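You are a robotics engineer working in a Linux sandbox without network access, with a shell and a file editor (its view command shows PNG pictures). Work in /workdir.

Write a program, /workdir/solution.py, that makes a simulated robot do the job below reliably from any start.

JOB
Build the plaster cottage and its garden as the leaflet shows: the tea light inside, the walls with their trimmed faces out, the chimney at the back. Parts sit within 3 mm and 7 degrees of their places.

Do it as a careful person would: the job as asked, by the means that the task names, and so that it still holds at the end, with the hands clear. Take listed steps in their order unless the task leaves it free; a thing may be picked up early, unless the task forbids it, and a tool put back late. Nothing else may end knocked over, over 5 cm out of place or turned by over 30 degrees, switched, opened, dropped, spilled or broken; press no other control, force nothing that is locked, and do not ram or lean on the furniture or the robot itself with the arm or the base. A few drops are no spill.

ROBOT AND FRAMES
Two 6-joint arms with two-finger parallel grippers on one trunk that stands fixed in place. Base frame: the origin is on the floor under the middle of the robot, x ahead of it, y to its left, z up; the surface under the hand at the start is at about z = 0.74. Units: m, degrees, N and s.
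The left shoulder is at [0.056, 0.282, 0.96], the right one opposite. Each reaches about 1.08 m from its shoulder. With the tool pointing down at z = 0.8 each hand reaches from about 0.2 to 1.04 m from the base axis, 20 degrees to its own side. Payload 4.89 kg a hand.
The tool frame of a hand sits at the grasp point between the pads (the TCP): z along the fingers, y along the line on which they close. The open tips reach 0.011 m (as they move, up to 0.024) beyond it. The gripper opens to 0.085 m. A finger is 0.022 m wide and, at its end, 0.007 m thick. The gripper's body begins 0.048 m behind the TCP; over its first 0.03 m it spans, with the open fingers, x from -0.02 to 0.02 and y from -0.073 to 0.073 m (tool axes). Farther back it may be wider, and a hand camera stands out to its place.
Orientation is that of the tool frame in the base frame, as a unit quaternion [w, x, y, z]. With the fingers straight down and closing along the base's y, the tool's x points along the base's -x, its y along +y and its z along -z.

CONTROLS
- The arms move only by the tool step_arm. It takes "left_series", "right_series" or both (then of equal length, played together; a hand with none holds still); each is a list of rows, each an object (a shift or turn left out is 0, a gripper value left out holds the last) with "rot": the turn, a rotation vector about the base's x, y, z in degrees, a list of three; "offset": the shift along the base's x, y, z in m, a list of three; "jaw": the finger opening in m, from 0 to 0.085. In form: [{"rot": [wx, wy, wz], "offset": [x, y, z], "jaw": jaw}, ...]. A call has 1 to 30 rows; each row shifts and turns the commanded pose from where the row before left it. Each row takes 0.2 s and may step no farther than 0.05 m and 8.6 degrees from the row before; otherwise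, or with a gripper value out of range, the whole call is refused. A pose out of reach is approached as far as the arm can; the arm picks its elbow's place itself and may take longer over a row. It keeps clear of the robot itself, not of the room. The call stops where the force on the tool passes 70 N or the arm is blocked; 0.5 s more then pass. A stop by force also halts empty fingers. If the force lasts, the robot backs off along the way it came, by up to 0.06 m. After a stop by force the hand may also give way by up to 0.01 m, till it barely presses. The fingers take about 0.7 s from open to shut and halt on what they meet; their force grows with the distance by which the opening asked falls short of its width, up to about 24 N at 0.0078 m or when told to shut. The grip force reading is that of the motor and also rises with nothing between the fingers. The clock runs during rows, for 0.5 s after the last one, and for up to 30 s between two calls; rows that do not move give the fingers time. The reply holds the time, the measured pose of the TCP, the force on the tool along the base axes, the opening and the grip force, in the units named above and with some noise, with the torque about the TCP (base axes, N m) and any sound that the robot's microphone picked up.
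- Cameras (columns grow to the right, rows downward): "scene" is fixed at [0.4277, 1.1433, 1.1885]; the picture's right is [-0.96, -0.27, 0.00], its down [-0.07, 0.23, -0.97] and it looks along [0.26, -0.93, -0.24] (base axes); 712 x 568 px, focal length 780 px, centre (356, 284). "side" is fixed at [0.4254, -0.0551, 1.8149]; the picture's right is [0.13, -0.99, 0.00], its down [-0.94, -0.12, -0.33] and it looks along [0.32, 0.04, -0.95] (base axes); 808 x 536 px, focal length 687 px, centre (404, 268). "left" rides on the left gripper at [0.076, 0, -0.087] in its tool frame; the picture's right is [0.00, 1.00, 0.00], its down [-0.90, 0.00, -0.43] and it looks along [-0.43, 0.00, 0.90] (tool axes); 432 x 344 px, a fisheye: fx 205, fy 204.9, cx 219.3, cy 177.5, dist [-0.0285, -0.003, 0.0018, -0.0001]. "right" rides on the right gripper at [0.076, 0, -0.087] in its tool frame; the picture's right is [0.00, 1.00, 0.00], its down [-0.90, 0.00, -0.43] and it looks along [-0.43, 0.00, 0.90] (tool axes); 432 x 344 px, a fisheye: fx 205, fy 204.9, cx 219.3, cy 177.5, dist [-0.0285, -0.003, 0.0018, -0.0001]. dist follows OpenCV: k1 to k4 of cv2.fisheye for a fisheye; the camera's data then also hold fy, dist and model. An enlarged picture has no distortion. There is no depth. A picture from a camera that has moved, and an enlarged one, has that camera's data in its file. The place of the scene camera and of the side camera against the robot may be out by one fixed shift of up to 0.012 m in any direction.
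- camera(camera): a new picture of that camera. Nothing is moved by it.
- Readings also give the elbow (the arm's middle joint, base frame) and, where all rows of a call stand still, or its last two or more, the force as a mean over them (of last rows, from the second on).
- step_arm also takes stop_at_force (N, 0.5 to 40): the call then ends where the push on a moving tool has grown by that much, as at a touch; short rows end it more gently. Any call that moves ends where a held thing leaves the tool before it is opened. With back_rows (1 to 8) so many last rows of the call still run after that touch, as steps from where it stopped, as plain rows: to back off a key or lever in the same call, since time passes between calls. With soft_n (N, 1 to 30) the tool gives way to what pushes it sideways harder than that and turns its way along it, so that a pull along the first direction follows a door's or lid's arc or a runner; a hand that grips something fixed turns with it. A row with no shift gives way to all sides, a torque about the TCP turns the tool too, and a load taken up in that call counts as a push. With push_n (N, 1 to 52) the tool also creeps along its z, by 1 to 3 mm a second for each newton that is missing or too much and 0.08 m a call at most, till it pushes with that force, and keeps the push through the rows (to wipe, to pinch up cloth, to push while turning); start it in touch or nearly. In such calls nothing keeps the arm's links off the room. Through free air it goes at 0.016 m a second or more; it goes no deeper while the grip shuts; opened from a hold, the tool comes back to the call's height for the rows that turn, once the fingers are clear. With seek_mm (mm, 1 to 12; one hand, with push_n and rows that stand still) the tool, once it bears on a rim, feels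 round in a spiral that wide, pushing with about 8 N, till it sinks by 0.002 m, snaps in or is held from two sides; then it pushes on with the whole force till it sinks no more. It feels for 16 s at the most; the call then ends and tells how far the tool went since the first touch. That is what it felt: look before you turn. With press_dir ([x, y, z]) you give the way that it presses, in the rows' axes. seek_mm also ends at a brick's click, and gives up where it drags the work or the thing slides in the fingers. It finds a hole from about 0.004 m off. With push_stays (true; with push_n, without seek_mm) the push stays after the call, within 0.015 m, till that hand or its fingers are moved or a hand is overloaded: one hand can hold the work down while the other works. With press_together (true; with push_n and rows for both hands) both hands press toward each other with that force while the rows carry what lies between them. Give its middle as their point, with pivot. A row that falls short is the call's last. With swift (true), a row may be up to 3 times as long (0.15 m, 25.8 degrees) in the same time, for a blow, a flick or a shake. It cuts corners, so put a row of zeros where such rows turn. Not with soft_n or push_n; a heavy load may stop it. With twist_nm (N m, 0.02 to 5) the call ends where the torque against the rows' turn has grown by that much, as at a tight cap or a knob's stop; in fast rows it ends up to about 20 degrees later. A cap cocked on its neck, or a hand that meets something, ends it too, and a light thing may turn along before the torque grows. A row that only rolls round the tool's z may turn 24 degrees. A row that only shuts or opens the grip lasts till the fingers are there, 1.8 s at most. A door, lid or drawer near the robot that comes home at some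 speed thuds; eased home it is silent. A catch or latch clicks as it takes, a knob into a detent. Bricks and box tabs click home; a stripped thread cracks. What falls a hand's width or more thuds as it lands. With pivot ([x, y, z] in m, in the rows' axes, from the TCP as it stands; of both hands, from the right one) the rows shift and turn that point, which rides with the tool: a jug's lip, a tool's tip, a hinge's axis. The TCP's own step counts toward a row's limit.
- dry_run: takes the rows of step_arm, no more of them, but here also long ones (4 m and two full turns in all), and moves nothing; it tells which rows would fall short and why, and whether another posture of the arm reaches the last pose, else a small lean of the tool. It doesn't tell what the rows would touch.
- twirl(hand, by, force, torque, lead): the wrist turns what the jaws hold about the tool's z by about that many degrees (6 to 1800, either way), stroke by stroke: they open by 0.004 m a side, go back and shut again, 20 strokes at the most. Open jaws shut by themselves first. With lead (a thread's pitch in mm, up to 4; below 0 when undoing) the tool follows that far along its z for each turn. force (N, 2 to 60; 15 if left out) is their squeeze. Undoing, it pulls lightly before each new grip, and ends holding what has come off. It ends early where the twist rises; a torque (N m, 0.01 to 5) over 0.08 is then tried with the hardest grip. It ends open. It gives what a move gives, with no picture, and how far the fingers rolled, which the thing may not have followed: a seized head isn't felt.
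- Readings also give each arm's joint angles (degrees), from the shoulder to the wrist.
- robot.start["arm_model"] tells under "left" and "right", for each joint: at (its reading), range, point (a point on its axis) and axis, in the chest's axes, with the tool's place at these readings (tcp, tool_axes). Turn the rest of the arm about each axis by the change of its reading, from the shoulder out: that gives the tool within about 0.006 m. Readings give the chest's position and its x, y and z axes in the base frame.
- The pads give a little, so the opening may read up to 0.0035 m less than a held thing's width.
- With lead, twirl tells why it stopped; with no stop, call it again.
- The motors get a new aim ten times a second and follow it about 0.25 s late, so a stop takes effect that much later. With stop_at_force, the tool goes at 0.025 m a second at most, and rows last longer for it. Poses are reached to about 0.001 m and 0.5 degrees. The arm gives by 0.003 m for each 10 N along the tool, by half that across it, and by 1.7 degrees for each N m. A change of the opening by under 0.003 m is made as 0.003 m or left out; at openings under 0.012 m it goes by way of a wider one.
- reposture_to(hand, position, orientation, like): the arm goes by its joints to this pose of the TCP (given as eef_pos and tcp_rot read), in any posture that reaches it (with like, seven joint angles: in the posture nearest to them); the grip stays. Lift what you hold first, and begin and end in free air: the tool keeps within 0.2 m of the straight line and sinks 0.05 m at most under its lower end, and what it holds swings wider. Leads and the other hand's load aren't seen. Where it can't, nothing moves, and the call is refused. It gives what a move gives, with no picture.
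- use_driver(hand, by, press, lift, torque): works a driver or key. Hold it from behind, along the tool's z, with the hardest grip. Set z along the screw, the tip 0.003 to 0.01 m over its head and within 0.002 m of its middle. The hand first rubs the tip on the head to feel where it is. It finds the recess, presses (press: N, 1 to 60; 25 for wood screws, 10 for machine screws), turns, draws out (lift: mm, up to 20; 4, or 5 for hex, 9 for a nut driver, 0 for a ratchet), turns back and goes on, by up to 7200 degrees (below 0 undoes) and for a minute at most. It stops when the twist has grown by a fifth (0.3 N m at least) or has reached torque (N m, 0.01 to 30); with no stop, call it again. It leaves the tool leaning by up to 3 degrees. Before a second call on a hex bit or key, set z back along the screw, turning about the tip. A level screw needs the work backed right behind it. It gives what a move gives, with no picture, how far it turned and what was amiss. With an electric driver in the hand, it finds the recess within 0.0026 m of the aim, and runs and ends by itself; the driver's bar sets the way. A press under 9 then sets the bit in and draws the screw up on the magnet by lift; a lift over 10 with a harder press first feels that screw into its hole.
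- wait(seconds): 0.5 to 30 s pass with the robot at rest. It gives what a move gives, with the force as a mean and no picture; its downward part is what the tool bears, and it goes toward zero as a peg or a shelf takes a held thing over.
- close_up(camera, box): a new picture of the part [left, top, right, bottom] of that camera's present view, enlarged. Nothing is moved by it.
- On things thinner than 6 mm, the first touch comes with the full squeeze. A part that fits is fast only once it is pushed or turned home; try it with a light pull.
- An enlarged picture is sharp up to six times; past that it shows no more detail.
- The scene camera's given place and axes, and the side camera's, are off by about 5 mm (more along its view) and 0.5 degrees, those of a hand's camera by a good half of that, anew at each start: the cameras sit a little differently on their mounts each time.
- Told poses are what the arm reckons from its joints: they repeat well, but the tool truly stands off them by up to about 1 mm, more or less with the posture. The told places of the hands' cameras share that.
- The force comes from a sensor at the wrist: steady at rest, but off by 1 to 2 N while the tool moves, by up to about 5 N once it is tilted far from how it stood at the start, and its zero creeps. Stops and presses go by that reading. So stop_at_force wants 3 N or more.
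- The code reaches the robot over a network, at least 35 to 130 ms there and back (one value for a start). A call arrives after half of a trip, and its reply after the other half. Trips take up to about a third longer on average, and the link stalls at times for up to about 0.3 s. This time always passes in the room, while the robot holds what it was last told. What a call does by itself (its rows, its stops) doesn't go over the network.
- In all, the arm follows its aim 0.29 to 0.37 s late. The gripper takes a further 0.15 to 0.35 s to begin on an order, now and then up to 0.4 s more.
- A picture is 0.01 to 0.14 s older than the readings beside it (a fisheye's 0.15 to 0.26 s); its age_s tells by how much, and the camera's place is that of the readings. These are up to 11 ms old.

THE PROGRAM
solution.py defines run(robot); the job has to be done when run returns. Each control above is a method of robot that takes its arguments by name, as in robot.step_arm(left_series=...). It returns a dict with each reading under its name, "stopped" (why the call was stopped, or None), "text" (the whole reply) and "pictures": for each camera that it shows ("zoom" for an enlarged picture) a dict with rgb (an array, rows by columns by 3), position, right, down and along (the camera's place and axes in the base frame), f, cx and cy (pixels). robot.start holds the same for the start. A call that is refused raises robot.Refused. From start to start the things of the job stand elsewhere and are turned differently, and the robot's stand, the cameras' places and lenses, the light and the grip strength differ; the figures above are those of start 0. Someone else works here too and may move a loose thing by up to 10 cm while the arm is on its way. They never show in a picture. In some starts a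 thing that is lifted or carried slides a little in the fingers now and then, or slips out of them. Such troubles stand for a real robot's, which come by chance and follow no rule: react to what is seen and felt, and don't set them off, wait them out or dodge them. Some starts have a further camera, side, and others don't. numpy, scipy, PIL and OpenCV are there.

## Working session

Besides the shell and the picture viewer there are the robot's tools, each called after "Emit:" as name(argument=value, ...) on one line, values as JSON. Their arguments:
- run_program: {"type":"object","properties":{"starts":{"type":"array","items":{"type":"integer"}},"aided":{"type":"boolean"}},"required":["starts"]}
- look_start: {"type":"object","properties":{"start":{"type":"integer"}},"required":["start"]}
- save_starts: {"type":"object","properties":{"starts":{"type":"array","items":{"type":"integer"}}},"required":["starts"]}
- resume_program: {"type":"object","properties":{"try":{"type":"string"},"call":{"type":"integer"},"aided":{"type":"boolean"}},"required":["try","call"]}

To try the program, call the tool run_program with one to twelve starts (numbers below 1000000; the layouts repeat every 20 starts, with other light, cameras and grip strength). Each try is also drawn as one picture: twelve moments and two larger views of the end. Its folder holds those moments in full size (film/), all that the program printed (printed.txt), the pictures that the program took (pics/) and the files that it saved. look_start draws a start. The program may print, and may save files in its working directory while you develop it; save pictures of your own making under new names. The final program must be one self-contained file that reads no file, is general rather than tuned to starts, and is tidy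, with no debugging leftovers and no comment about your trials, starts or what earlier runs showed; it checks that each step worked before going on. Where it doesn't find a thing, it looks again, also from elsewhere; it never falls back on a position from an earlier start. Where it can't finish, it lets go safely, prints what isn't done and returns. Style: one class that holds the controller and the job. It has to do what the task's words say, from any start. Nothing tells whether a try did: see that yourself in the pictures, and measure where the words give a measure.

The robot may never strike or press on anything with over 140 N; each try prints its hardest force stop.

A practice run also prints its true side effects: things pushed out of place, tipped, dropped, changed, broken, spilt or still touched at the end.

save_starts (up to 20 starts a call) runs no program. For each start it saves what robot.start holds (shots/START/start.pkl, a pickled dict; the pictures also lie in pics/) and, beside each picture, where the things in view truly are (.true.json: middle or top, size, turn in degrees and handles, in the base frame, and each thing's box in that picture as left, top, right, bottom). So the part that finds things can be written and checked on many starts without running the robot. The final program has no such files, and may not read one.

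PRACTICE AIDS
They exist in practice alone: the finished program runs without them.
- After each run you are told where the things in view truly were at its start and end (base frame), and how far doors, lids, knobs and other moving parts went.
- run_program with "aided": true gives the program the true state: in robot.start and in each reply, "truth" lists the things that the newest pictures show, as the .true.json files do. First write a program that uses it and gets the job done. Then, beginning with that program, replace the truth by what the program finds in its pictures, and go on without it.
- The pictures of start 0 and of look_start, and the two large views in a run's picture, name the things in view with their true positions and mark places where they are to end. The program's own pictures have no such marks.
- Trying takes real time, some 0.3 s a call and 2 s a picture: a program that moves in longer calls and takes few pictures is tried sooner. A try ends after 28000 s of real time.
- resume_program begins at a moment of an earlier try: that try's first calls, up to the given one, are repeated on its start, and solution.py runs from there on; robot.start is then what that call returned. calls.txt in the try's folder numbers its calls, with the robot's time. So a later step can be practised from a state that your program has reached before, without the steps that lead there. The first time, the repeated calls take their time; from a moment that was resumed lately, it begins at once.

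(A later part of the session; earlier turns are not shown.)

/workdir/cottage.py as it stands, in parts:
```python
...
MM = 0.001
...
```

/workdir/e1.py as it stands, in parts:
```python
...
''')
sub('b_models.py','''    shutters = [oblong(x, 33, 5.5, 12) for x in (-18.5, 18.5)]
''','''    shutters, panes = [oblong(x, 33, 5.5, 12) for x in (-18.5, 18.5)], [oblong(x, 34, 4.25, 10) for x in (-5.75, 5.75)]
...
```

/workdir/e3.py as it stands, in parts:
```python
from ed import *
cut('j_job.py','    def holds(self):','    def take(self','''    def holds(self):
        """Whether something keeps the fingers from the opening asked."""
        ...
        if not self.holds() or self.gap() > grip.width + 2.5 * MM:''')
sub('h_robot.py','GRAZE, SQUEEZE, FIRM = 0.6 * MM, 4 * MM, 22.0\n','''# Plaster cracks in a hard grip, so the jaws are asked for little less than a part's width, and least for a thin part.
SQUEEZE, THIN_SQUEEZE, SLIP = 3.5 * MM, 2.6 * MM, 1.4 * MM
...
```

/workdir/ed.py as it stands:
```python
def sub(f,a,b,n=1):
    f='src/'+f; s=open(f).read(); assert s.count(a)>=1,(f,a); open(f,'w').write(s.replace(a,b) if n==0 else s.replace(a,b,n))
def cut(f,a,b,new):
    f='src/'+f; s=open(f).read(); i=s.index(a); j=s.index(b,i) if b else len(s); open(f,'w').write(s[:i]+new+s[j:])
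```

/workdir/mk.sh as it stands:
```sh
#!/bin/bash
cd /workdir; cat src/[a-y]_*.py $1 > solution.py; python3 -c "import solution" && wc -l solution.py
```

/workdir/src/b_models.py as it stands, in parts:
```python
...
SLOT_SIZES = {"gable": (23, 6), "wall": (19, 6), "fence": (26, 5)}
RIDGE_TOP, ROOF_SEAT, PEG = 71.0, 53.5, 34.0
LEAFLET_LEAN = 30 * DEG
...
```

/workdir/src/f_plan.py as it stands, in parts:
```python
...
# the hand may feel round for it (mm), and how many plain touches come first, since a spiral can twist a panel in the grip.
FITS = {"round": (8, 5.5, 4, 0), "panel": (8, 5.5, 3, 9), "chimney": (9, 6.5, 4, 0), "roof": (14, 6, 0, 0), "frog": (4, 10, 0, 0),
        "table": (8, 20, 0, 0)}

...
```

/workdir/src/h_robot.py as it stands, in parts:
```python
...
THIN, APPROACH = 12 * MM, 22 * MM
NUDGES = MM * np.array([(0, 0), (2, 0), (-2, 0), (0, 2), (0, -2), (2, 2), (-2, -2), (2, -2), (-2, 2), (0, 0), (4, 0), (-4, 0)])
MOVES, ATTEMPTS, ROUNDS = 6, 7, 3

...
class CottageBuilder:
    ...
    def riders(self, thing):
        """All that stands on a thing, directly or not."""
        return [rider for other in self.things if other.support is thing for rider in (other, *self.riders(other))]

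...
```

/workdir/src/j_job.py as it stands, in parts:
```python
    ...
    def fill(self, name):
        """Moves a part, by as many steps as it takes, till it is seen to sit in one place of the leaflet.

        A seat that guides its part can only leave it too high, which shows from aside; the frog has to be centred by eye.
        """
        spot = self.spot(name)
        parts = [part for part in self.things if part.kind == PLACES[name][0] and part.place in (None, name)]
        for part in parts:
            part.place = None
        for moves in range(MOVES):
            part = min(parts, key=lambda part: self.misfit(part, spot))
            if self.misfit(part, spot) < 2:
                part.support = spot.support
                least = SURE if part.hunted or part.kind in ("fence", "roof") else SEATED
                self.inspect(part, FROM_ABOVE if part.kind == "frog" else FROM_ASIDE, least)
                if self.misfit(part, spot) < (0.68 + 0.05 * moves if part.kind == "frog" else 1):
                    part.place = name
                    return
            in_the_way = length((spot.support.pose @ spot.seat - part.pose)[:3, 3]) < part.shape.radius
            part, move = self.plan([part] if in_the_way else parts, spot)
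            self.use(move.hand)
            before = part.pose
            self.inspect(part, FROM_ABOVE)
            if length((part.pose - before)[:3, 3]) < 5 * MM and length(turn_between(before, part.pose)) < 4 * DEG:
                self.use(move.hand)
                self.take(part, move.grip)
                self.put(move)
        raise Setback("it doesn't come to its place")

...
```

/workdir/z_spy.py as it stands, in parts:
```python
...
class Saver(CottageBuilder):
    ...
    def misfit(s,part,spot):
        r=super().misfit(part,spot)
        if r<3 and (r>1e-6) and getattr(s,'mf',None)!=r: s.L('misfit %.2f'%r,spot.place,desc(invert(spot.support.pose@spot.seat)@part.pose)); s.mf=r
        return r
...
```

```bash
cd /workdir && ls && cat z_spy.py && cat t50.py && cat t52.py && cat t51.py
```

```text
cal0.pkl
chk.py
cottage.py
dev.py
dump.py
e1.py
e2.py
e3.py
ed.py
explib.py
fake.py
hv.py
log.txt
m.png
m1.png
m_scene0.png
m_scene1.png
m_side0.png
m_side1.png
mk.sh
mont.py
mv.py
o1.txt
o2.txt
pics
rect.py
runs
shots
solution.py
src
src_bak1
src_bak2
src_bak3
src_bak4
src_bak5
st.py
start0
sv.py
t1.py
t10.py
t11.py
t12.py
t13.py
t14.py
t15.py
t16.py
t17.py
t18.py
t19.py
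t2.py
t20.py
t21.py
t22.py
t23.py
t24.py
t25.py
t26.py
t27.py
t28.py
t29.py
t3.py
t30.py
t31.py
t32.py
t33.py
t34.py
t35.py
t4.py
t40.py
t41.py
t42.py
t43.py
t44.py
t45.py
t46.py
t47.py
t48.py
t49.py
t5.py
t50.py
t51.py
t52.py
t6.py
t7.py
t8.py
t9.py
tmp
truths.py
z_exp.py
z_spy.py
z_survey.py

import pickle,traceback,time
np.set_printoptions(precision=1,suppress=True,linewidth=200)
NAMES={'garden base':'base','panel rack':'rack','door gable':'door gable','heart gable':'heart gable','window wall':'wall','picket fence':'fence','cottage roof':'roof','chimney':'chimney','battery tea light':'light','garden tree':'tree','toadstool':'toadstool','pond frog':'frog','leaflet':'leaflet'}
LOG=open('log.txt','w',buffering=1)
def log(*a): print(*a,file=LOG)
def desc(T): return np.r_[T[:3,3]*1000,np.cross(UP,T[:3,2])[:2]/DEG,heading(T)/DEG]
def delta(A,B): return np.r_[(B-A)[:3,3]*1000,turn_between(A,B)/DEG]
class Spy:
    def __init__(s,r): s.r=r; s.start=r.start; s.Refused=r.Refused; s.truth=r.start.get('truth'); s.pic=None; s.calls=0; s.stop=None
    def __getattr__(s,k):
        def f(**a):
            o=getattr(s.r,k)(**a); s.calls+=1
            if o.get('pictures'): s.pic=list(o['pictures'].values())[0]
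            if o.get('truth') is not None: s.truth=o['truth']
            if o.get('stopped') and 'as was asked' not in o['stopped'] and 'it sank' not in o['stopped']: log('   STOP',s.calls,o['stopped'][:300]); s.stop=1
            if o.get('heard'): log('   SOUND',s.calls,o['heard'])
            return o
        return f
B=[None]
_judge=judge
def judge(view,kind,frame,shift,turn,blockers):
    f=_judge(view,kind,frame,shift,turn,blockers); view.last=f
    if shift==3*MM and turn==3*DEG: B[0].L(f'v{view.n} hover',kind,f'share {f.share:.2f} merit {f.merit:.2f} n {f.count}',delta(frame,f.pose)[[0,1,5]],B[0].err(kind,frame))
    return f
_hunt=hunt
def hunt(views,kind,frames,blockers):
    f=_hunt(views,kind,frames,blockers); pickle.dump((kind,[v.n for v in views],f.pose),open('h%03d.pkl'%views[0].n,'wb')); B[0].L('HUNT',[v.n for v in views],kind,f'merit {f.merit:.2f} share {f.share:.2f} whole {f.whole:.2f} tilt {tilt_of(f.pose)/DEG:.0f}',desc(f.pose),B[0].err(kind,f.pose)); return f
FAULTS=[]
INJECT=False
ONLY=None
class Saver(CottageBuilder):
    n=0
    def L(s,*a): log(f"{s.readings['t']:.0f}s c{s.robot.calls} {s.hand.name[0] if s.hand else ''}",*a)
    def err(s,kind,T):
        c=carry(T,SHAPES[kind].middle); ts=[t for t in s.robot.truth or [] if NAMES.get(t['name'])==kind]
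        if not ts or kind=='leaflet': return ''
        t=min(ts,key=lambda t:length(c-t['centre']))
        return f"err {(c-t['centre'])*1000} yaw {wrap(heading(T)-t['yaw']*DEG,period(kind) or 1e-9)/DEG:.1f} tilt {t['tilt']}"
    def picture(self,points=None):
        v=super().picture(points); v.n=self.n
        p=dict(self.robot.pic); p.update(truth=self.robot.truth,tool=v.tool,jaw=self.gap(),hand=self.hand.name,balance=self.hand.balance,mount=self.hand.mount,
            things=[(t.kind,t.pose,t.place) for t in self.things if not t.lost],lost=[(t.kind,t.pose) for t in self.things if t.lost],wall=self.wall,table=TABLE,held=(self.load.part.kind,self.load.gripped) if self.load else None,t=self.readings['t'])
        p['rgb']=cv2.imencode('.png',np.ascontiguousarray(p['rgb']))[1]
        pickle.dump(p,open('v%03d.pkl'%self.n,'wb')); self.n+=1
        return v
    def calibrate(s,thing):
        v=super().calibrate(thing); s.L('calibrated',delta(np.eye(4),s.hand.mount),'z %.4f'%thing.pose[2,3],s.err(thing.kind,thing.pose)); return v
    def sighting(s,view,thing):
        f=super().sighting(view,thing)
        if f and f.merit>.2: s.L(f'v{view.n} sighting',thing.kind,'%.2f'%f.merit,s.err(thing.kind,f.pose))
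        return f
    def confirm(s,view,thing,*a,**k):
        b=thing.pose; r=super().confirm(view,thing,*a,**k); f=view.last
        s.L(f'v{view.n} confirm',thing.kind,'' if r else 'FAIL',f'merit {f.merit:.2f} share {f.share:.2f} n {f.count} d',delta(b,f.pose)[[0,1,5]],s.err(thing.kind,f.pose)); return r
    def plan(s,parts,spot):
        c=time.process_time(); p,m=super().plan(parts,spot); s.L('== PLAN',spot.place,m.hand,'relay' if not m.spot.place else '',f'cost {m.cost:.1f}',desc(m.grip.tool),'w %.0f'%(m.grip.width*1000),'at',desc(p.pose),'cpu %.0f'%(time.process_time()-c)); s.name=spot.place; return p,m
    def line_up(s,goal,point):
        c=s.robot.calls; super().line_up(goal,point); s.L('  line',s.robot.calls-c,(carry(s.tool(),point)-carry(goal,point))*1000,delta(goal,s.tool())[3:],'spare %.0f'%(posture(s.hand.name,s.tool()).spare*1000))
    def feel(s,offset,step):
        g=shifted(s.hand.aim,offset); r=super().feel(offset,step); s.L('  feel',r,'load' if s.load else '',delta(g,s.tool()),np.array(s.readings[s.hand.name+'_force'])); return r
    def true_of(s):
        T=s.tool()@s.load.gripped; c=carry(T,s.load.part.shape.middle); ts=[t for t in s.robot.truth or [] if NAMES.get(t['name'])==s.load.part.kind]
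        if not ts: return None,None
        t=min(ts,key=lambda t:length(c-t['centre'])); e=(np.array(t['centre'])-c)*1000; y=s.tool()[:3,1]
        return np.array([e@unit(np.cross(y,UP)),e@y,e[2]]),t
    def in_hand(s,view):
        H=super().in_hand(view); e,t=s.true_of(); P=view.tool@s.load.gripped; Q=view.tool@H; y=view.tool[:3,1]; ax=unit(np.cross(y,UP))
        m=s.load.part.shape.middle; dc=(carry(Q,m)-carry(P,m))*1000
        s.L(f'v{view.n}   in hand {s.load.part.kind} centre',np.array([dc@ax,dc[2]]),'foot %.1f'%((Q-P)[:3,3]@ax*1000),'turn %.1f'%(turn_between(P,Q)@y/DEG),*(('true',e,'tilt',t['tilt']) if t else ())); return H
    def seek(s,w):
        z=s.tool(); super().seek(w); s.L('  SEEK',delta(z,s.tool())[:3],str(s.readings['stopped'])[30:90])
    def rise(s):
        if s.load and not hasattr(s.load,'e'):
            s.load.e=s.true_of()[0]; s.L('  gripped',s.load.part.kind,s.load.e,'gap %.1f'%(s.gap()*1000),s.readings[s.hand.name+'_grip_force'])
        super().rise()
    def drop(s,how):
        s.L('INJECT',how); o=s.hand.opening; s.load.e=None
        row={'jaw':min(.085,s.load.grip.width+.006)}
        s.robot.step_arm(**{s.hand.name+'_series':[row]}); s.robot.wait(seconds=.5)
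        s.readings=s.robot.step_arm(**{s.hand.name+'_series':[{'jaw':o}]}); raise Setback('INJECTED')
    def travel(s,goal):
        f=next((f for f in FAULTS if s.load and f[0]==s.name and hasattr(s.load,'e')),None)
        if f:
            FAULTS.remove(f)
            if f[1]: super().travel(s.above(blend(s.hand.aim,goal,f[1]),0))
            s.drop(f)
        super().travel(goal)
    def play(s,tools,**o):
        r=super().play(tools,**o)
        if s.load and getattr(s.load,'e',None) is not None:
            e,t=s.true_of()
            if t and abs(e[2]-s.load.e[2])>1.9: s.L('  TRUE-SLIDE',s.load.part.kind,e-s.load.e,'tilt',t['tilt'],'gap %.1f'%(s.gap()*1000),'z %.3f'%t['centre'][2],'rows',len(tools)); s.load.e=e
        return r
    def misfit(s,part,spot):
        r=super().misfit(part,spot)
        if r<3 and (r>1e-6) and getattr(s,'mf',None)!=r: s.L('misfit %.2f'%r,spot.place,desc(invert(spot.support.pose@spot.seat)@part.pose)); s.mf=r
        return r
    def recover(s):
        s.L('RECOVER',traceback.format_exc().splitlines()[-1]); super().recover()
    def miss(s,thing):
        s.L('MISS',thing.kind,traceback.extract_stack()[-2].name,traceback.extract_stack()[-2].lineno); return super().miss(thing)
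    def locate(s,part,point):
        s.L('LOCATE',part.kind,'%.3f %.3f'%tuple(point)); return super().locate(part,point)
def run(robot):
    b=B[0]=Saver(Spy(robot))
    if INJECT:
        rng=np.random.default_rng(int(robot.start['pictures']['left']['rgb'].sum())); names=list(PLACES)
        FAULTS.extend((names[k],float(rng.choice([0,0,.15,.4]))) for k in rng.choice(13,4,replace=False)); log('FAULTS',FAULTS)
    try: b.build()
    except Exception: log(traceback.format_exc()); print(traceback.format_exc()[-100:])
    b.L('END')
from dev import *
rows=[]
for d in sorted(glob.glob('runs/02[5-9]_*')+glob.glob('runs/03[012]_*')):
    fs=sorted(glob.glob(d+'/v*.pkl'))
    if not fs: continue
    S={}
    for f in fs[::-1][:25]:
        p=pickle.load(open(f,'rb'))
        for t in p['truth'] or []: S.setdefault(t['name'],t)
    if 'cottage roof' not in S or S['cottage roof']['centre'][2]<.83 or 'chimney' not in S or S['chimney']['centre'][2]<.87 or 'garden base' not in S: continue
    B=invert(upright(*S['garden base']['centre'][:2],.74,S['garden base']['yaw']*DEG)); g=lambda n:carry(B,S[n]['centre'])*1000
    r=g('cottage roof')-[0,28,94]; c=g('chimney')-[0,62,138]; a=g('door gable')-[0,-12,57]; b=g('heart gable')-[0,68,57]
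    rows.append(np.r_[r,c,a[1],b[1]])
R=np.array(rows); print(len(R)); print('mean',R.mean(0)); print('sd',R.std(0)); print(np.sort(R[:,1]).round(1)); print(np.sort(length(R[:,3:5])).round(1))
from dev import *
import re, cottage
V=[]
for d in sorted(glob.glob('runs/032_*')):
    for m in re.findall(r'v(\d+) confirm roof',open(d+'/log.txt').read())[:6]:
        v=view_of(f'{d}/v{int(m):03d}.pkl'); b=builder_of(v.f); r=next((t for t in b.things if t.kind=='roof'),None)
        if r and not v.p['held']: V.append((v,r.pose,b.blockers(r),b.base.pose))
print(len(V))
for top in (69.5,70.3,71):
    cottage.RIDGE_TOP=top; sh=cottage.roof_shape()
    for dz in (0,.5,1,1.5):
        out=[[],[]]
        for v,T,bl,B in V:
            on=T[2,3]>.78
            if on or dz==0:
                f=fit([v],sh,shifted(T,UP*dz*MM),[2.5*MM,2.5*MM,0,0,0,2*DEG],bl); t=next(t for t in v.p['truth'] if t['name']=='cottage roof')
                e=(carry(f.pose,sh.middle)-t['centre'])*1000; w=unit((T[:3,3]-v.camera[:3,3])*[1,1,0]); out[int(on)].append((f.share,e@w))
        print(top,dz,[np.mean(o,0).round(3).tolist() if o else None for o in out])
import glob,re,collections,sys,numpy as np
C=collections.defaultdict(collections.Counter); S=collections.defaultdict(list)
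for f in sum([glob.glob(f'runs/{r}_*/log.txt') for r in sys.argv[1:]],[]):
    t=open(f).read(); byaw=None
    for blk in t.split('== PLAN ')[1:]:
        head=blk.split('\n')[0]
        if 'relay' in head or 'None' in head or 'RECOVER' in blk or 'INJECT' in blk: continue
        kind=head.split(' cost')[0].split()[-2]
        n=len(re.findall(r'feel (?:False|True) load',blk)); s=re.findall(r'SEEK \[([^\]]*)\]',blk)
        C[kind][(str(n)+'s'*len(s))+('~' if 'TRUE-SLIDE' in blk else '')]+=1
        if s: S[kind].append(np.hypot(*list(map(float,s[0].split()))[:2]).round(1))
for k,c in C.items(): print(k,sorted(c.items(),key=lambda x:(int(re.match(r'\d+',x[0])[0]),x[0])),'seek',sorted(map(float,S[k])))
```

```bash
cd /workdir && cp -r src src_bak6 && python3 - <<'E'
from ed import *
sub('b_models.py','RIDGE_TOP, ROOF_SEAT, PEG = 71.0, 53.5, 34.0','RIDGE_TOP, ROOF_SEAT, PEG = 70.1, 54.5, 34.0')
sub('f_plan.py','''FITS = {"round": (8, 5.5, 4, 0), "panel": (8, 5.5, 3, 9), "chimney": (9, 6.5, 4, 0), "roof": (14, 6, 0, 0), "frog": (4, 10, 0, 0),
        "table": (8, 20, 0, 0)}''','''FITS = {"round": (8, 5.5, 4, 0), "panel": (8, 5.5, 3, 9), "fence": (8, 5.5, 3, 1), "chimney": (9, 6.5, 4, 0),
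        "roof": (14, 6, 0, 0), "frog": (4, 10, 0, 0), "table": (8, 20, 0, 0)}''')
sub('h_robot.py','NUDGES = MM * np.array([(0, 0), (2, 0), (-2, 0), (0, 2), (0, -2), (2, 2), (-2, -2), (2, -2), (-2, 2), (0, 0), (4, 0), (-4, 0)])',
'''NUDGES = MM * np.array([(0, 0), (2, 0), (-2, 0), (0, 1.3), (0, -1.3), (1.2, 0.7), (-1.2, -0.7), (1.2, -0.7), (-1.2, 0.7),
                        (0, 0), (4, 0), (-4, 0)])''')
E
grep -n "misfit" runs/032_*/log.txt | grep -E "roof|chimney" | cut -c1-150 | head -60; python3 t51.py 030 031 032
```

```text
runs/032_start128/log.txt:201:604s c321 r misfit 0.64 roof [-0.6  1.8  0.   0.   0.   0. ]
runs/032_start128/log.txt:218:639s c345 r misfit 0.30 chimney [ 0.3 -0.9  0.   0.   0.  90.9]
runs/032_start128/log.txt:387:1052s c579 r misfit 0.70 roof [-0.9  1.9 -0.   0.   0.  -0.1]
runs/032_start128/log.txt:390:1054s c581 r misfit 0.79 roof [-0.8  2.2 -0.   0.   0.   0.1]
runs/032_start128/log.txt:391:1054s c581 r misfit 0.30 chimney [ 0.3 -0.9 -0.   0.   0.  90.9]
runs/032_start128/log.txt:394:1056s c583 r misfit 0.23 chimney [ 0.1 -0.7 -0.   0.   0.  91.2]
runs/032_start129/log.txt:147:373s c218 r misfit 0.08 roof [ 0.1  0.2 -0.   0.   0.  -0.2]
runs/032_start129/log.txt:165:406s c240 r misfit 0.88 chimney [-2.4 -1.  -0.   0.   0.  -0.1]
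runs/032_start129/log.txt:267:641s c384 r misfit 0.68 roof [ 1.7  1.2 -0.   0.   0.  -0.1]
runs/032_start129/log.txt:270:643s c386 r misfit 0.38 roof [ 0.3  1.1 -0.   0.   0.   0.1]
runs/032_start129/log.txt:271:643s c386 r misfit 0.88 chimney [-2.4 -1.  -0.   0.   0.  -0.1]
runs/032_start129/log.txt:274:645s c388 r misfit 0.89 chimney [-2.5 -1.  -0.   0.   0.   0. ]
runs/032_start130/log.txt:171:457s c238 r misfit 0.82 roof [ 0.4  2.4  0.   0.   0.  -0.2]
runs/032_start130/log.txt:190:514s c267 r misfit 0.33 chimney [ 0.9 -0.3  0.   0.   0.  91. ]
runs/032_start130/log.txt:342:881s c473 r misfit 0.83 roof [ 0.1  2.5 -0.   0.   0.  -0.3]
runs/032_start130/log.txt:345:883s c475 r misfit 0.75 roof [ 0.2  2.2 -0.   0.   0.  -0.1]
runs/032_start130/log.txt:346:883s c475 r misfit 0.33 chimney [ 0.9 -0.3 -0.   0.   0.  91. ]
runs/032_start130/log.txt:349:885s c477 r misfit 0.37 chimney [ 1.1 -0.4 -0.   0.   0.  91. ]
runs/032_start131/log.txt:132:316s c185 r misfit 0.33 roof [-0.6  0.8  0.   0.   0.  -0. ]
runs/032_start131/log.txt:157:370s c222 r misfit 0.14 chimney [  -0.2   -0.2    0.     0.     0.  -179. ]
runs/032_start131/log.txt:250:576s c353 r misfit 0.66 roof [ 0.8  1.8 -0.   0.   0.  -0.1]
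runs/032_start131/log.txt:253:578s c355 r misfit 0.45 roof [-0.1  1.4 -0.   0.   0.  -0. ]
runs/032_start131/log.txt:254:578s c355 r misfit 0.14 chimney [  -0.2   -0.2   -0.     0.     0.  -179. ]
runs/032_start131/log.txt:257:580s c357 r misfit 0.17 chimney [  -0.2   -0.3   -0.     0.     0.  -178.8]
runs/032_start133/log.txt:134:354s c197 r misfit 0.44 roof [-0.5 -1.2  0.   0.   0.   0.3]
runs/032_start133/log.txt:151:384s c218 r misfit 0.18 chimney [ -0.2   0.5  -0.    0.    0.  -89.8]
runs/032_start133/log.txt:280:727s c409 r misfit 0.57 roof [-1.3 -1.1 -0.   0.   0.   0.3]
runs/032_start133/log.txt:283:729s c411 r misfit 0.86 roof [-0.6 -2.5 -0.   0.   0.   0.4]
runs/032_start133/log.txt:284:729s c411 r misfit 0.18 chimney [ -0.2   0.5  -0.    0.    0.  -89.8]
runs/032_start133/log.txt:287:731s c413 r misfit 0.19 chimney [ -0.2   0.5  -0.    0.    0.  -89.8]
runs/032_start134/log.txt:148:370s c212 r misfit 0.48 roof [ 0.7  1.3 -0.   0.   0.  -0. ]
runs/032_start134/log.txt:166:426s c239 r misfit 0.07 chimney [   0.2   -0.1   -0.     0.     0.  -179.5]
runs/032_start134/log.txt:313:754s c434 r misfit 0.38 roof [ 0.8  0.8 -0.   0.   0.  -0. ]
runs/032_start134/log.txt:316:756s c436 r misfit 0.35 roof [ 0.8  0.7 -0.   0.   0.   0.1]
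runs/032_start134/log.txt:317:756s c436 r misfit 0.07 chimney [   0.2   -0.1   -0.     0.     0.  -179.5]
runs/032_start134/log.txt:320:758s c438 r misfit 0.39 chimney [   1.1   -0.3   -0.     0.     0.  -179.5]
runs/032_start135/log.txt:127:333s c194 r misfit 0.13 roof [-0.3  0.3 -0.   0.   0.  -0.2]
runs/032_start135/log.txt:144:365s c217 r misfit 0.06 chimney [   0.    -0.     0.     0.     0.  -179.6]
runs/032_start135/log.txt:282:697s c423 l misfit 0.69 roof [-2.1  0.1 -0.   0.   0.  -0.6]
runs/032_start135/log.txt:285:699s c425 l misfit 0.24 roof [-0.3  0.6 -0.   0.   0.  -0.3]
runs/032_start135/log.txt:286:699s c425 l misfit 0.06 chimney [   0.    -0.    -0.     0.     0.  -179.6]
runs/032_start135/log.txt:289:701s c427 l misfit 0.68 chimney [  -1.9    0.7   -0.     0.     0.  -179.4]
runs/032_start136/log.txt:131:331s c190 r misfit 0.35 roof [-0.5  0.9  0.   0.   0.   0.1]
runs/032_start136/log.txt:149:391s c221 r misfit 0.19 chimney [   0.4   -0.4    0.     0.     0.  -179.9]
runs/032_start136/log.txt:316:761s c437 r misfit 0.42 roof [-0.5  1.1 -0.   0.   0.  -0. ]
runs/032_start136/log.txt:319:764s c439 r misfit 0.48 roof [-0.3  1.4 -0.   0.   0.  -0. ]
runs/032_start136/log.txt:320:764s c439 r misfit 0.19 chimney [   0.4   -0.4   -0.     0.     0.  -179.9]
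runs/032_start136/log.txt:323:766s c441 r misfit 0.27 chimney [   0.5   -0.6   -0.     0.     0.  -180. ]
runs/032_start137/log.txt:160:439s c226 r misfit 0.21 roof [-0.   0.6  0.   0.   0.   0.2]
runs/032_start137/log.txt:178:492s c253 r misfit 0.28 chimney [ 0.1 -0.8 -0.   0.   0.  90.6]
runs/032_start137/log.txt:310:842s c450 r misfit 0.54 roof [ 0.8  1.4  0.   0.   0.  -0.3]
runs/032_start137/log.txt:313:844s c452 r misfit 0.63 roof [-0.   1.9  0.   0.   0.  -0.1]
runs/032_start137/log.txt:314:844s c452 r misfit 0.28 chimney [ 0.1 -0.8 -0.   0.   0.  90.6]
runs/032_start137/log.txt:317:846s c454 r misfit 0.58 chimney [-0.2 -1.7 -0.   0.   0.  91. ]
runs/032_start138/log.txt:133:354s c202 r misfit 0.39 roof [ 0.2 -1.2 -0.   0.   0.  -0.1]
runs/032_start138/log.txt:151:410s c230 r misfit 0.40 chimney [0.6 1.  0.  0.  0.  0.2]
runs/032_start138/log.txt:262:696s c389 r misfit 0.98 roof [-0.2 -2.9 -0.   0.   0.  -0.1]
runs/032_start138/log.txt:265:698s c391 r misfit 0.99 roof [-0.5 -2.9 -0.   0.   0.   0.5]
runs/032_start138/log.txt:266:698s c391 r misfit 0.40 chimney [ 0.6  1.  -0.   0.   0.   0.2]
runs/032_start138/log.txt:269:701s c393 r misfit 0.16 chimney [-0.4  0.3 -0.   0.   0.   0.5]
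light [('1', 25), ('1s', 3)] seek [0.7, 0.8, 3.0]
gable [('0', 4), ('1', 26), ('1~', 9), ('2', 4), ('3~', 2), ('4', 1), ('5~', 2), ('9', 1), ('10', 1), ('10s', 1)] seek [2.9]
wall [('0', 1), ('1', 21), ('1~', 3), ('2', 4), ('2~', 1), ('3', 3), ('5', 2), ('10', 2)] seek []
roof [('1', 13), ('1~', 4)] seek []
chimney [('1', 8), ('1s', 6), ('1s~', 2), ('1~', 1)] seek [0.1, 0.3, 0.4, 0.4, 0.5, 0.5, 0.5, 1.7]
tree [('1', 28), ('1s', 4), ('1~', 2)] seek [0.2, 0.8, 2.9, 3.0]
frog [('1', 15), ('1~', 1), ('2', 1)] seek []
toadstool [('1', 14), ('1s', 3)] seek [0.7, 1.2, 1.3]
fence [('1', 12), ('3', 4), ('3~', 2), ('5', 2), ('10', 1), ('10s', 10), ('10s~', 1), ('10~', 1)] seek [0.4, 0.4, 0.4, 0.7, 1.1, 1.2, 1.2, 1.3, 1.3, 2.6, 2.9]
```

```bash
cd /workdir && python3 - <<'E'
from ed import *
sub('h_robot.py','MOVES, ATTEMPTS, ROUNDS = 6, 7, 3','''# Parts that no seat centres are held to this share of the allowed misfit, a little more with each move.
UNGUIDED = {"frog": 0.68, "roof": 0.55}
MOVES, ATTEMPTS, ROUNDS = 6, 7, 3''')
sub('j_job.py','''if self.misfit(part, spot) < (0.68 + 0.05 * moves if part.kind == "frog" else 1):''',
'''allowed = 1 if self.riders(part) else min(1, UNGUIDED.get(part.kind, 1) + 0.05 * moves)
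                if self.misfit(part, spot) < allowed:''')
E
./mk.sh z_spy.py; python3 t50.py
```

```text
1959 solution.py
31
mean [-0.16  0.    0.71 -0.28 -0.03  0.71 -0.98  0.63]
sd [0.53 0.92 0.45 0.91 1.15 0.45 2.18 1.8 ]
[-2.  -1.6 -1.2 -0.9 -0.9 -0.9 -0.8 -0.8 -0.7 -0.5 -0.4 -0.   0.   0.   0.   0.   0.   0.1  0.1  0.1  0.1  0.1  0.8  1.   1.   1.   1.   1.   1.1  1.3  2.1]
[0.  0.1 0.8 0.8 0.8 0.8 0.9 1.  1.1 1.1 1.1 1.2 1.2 1.2 1.3 1.3 1.3 1.3 1.4 1.4 1.6 1.6 1.6 1.7 1.9 1.9 2.  2.2 2.2 2.3 3.2]
```

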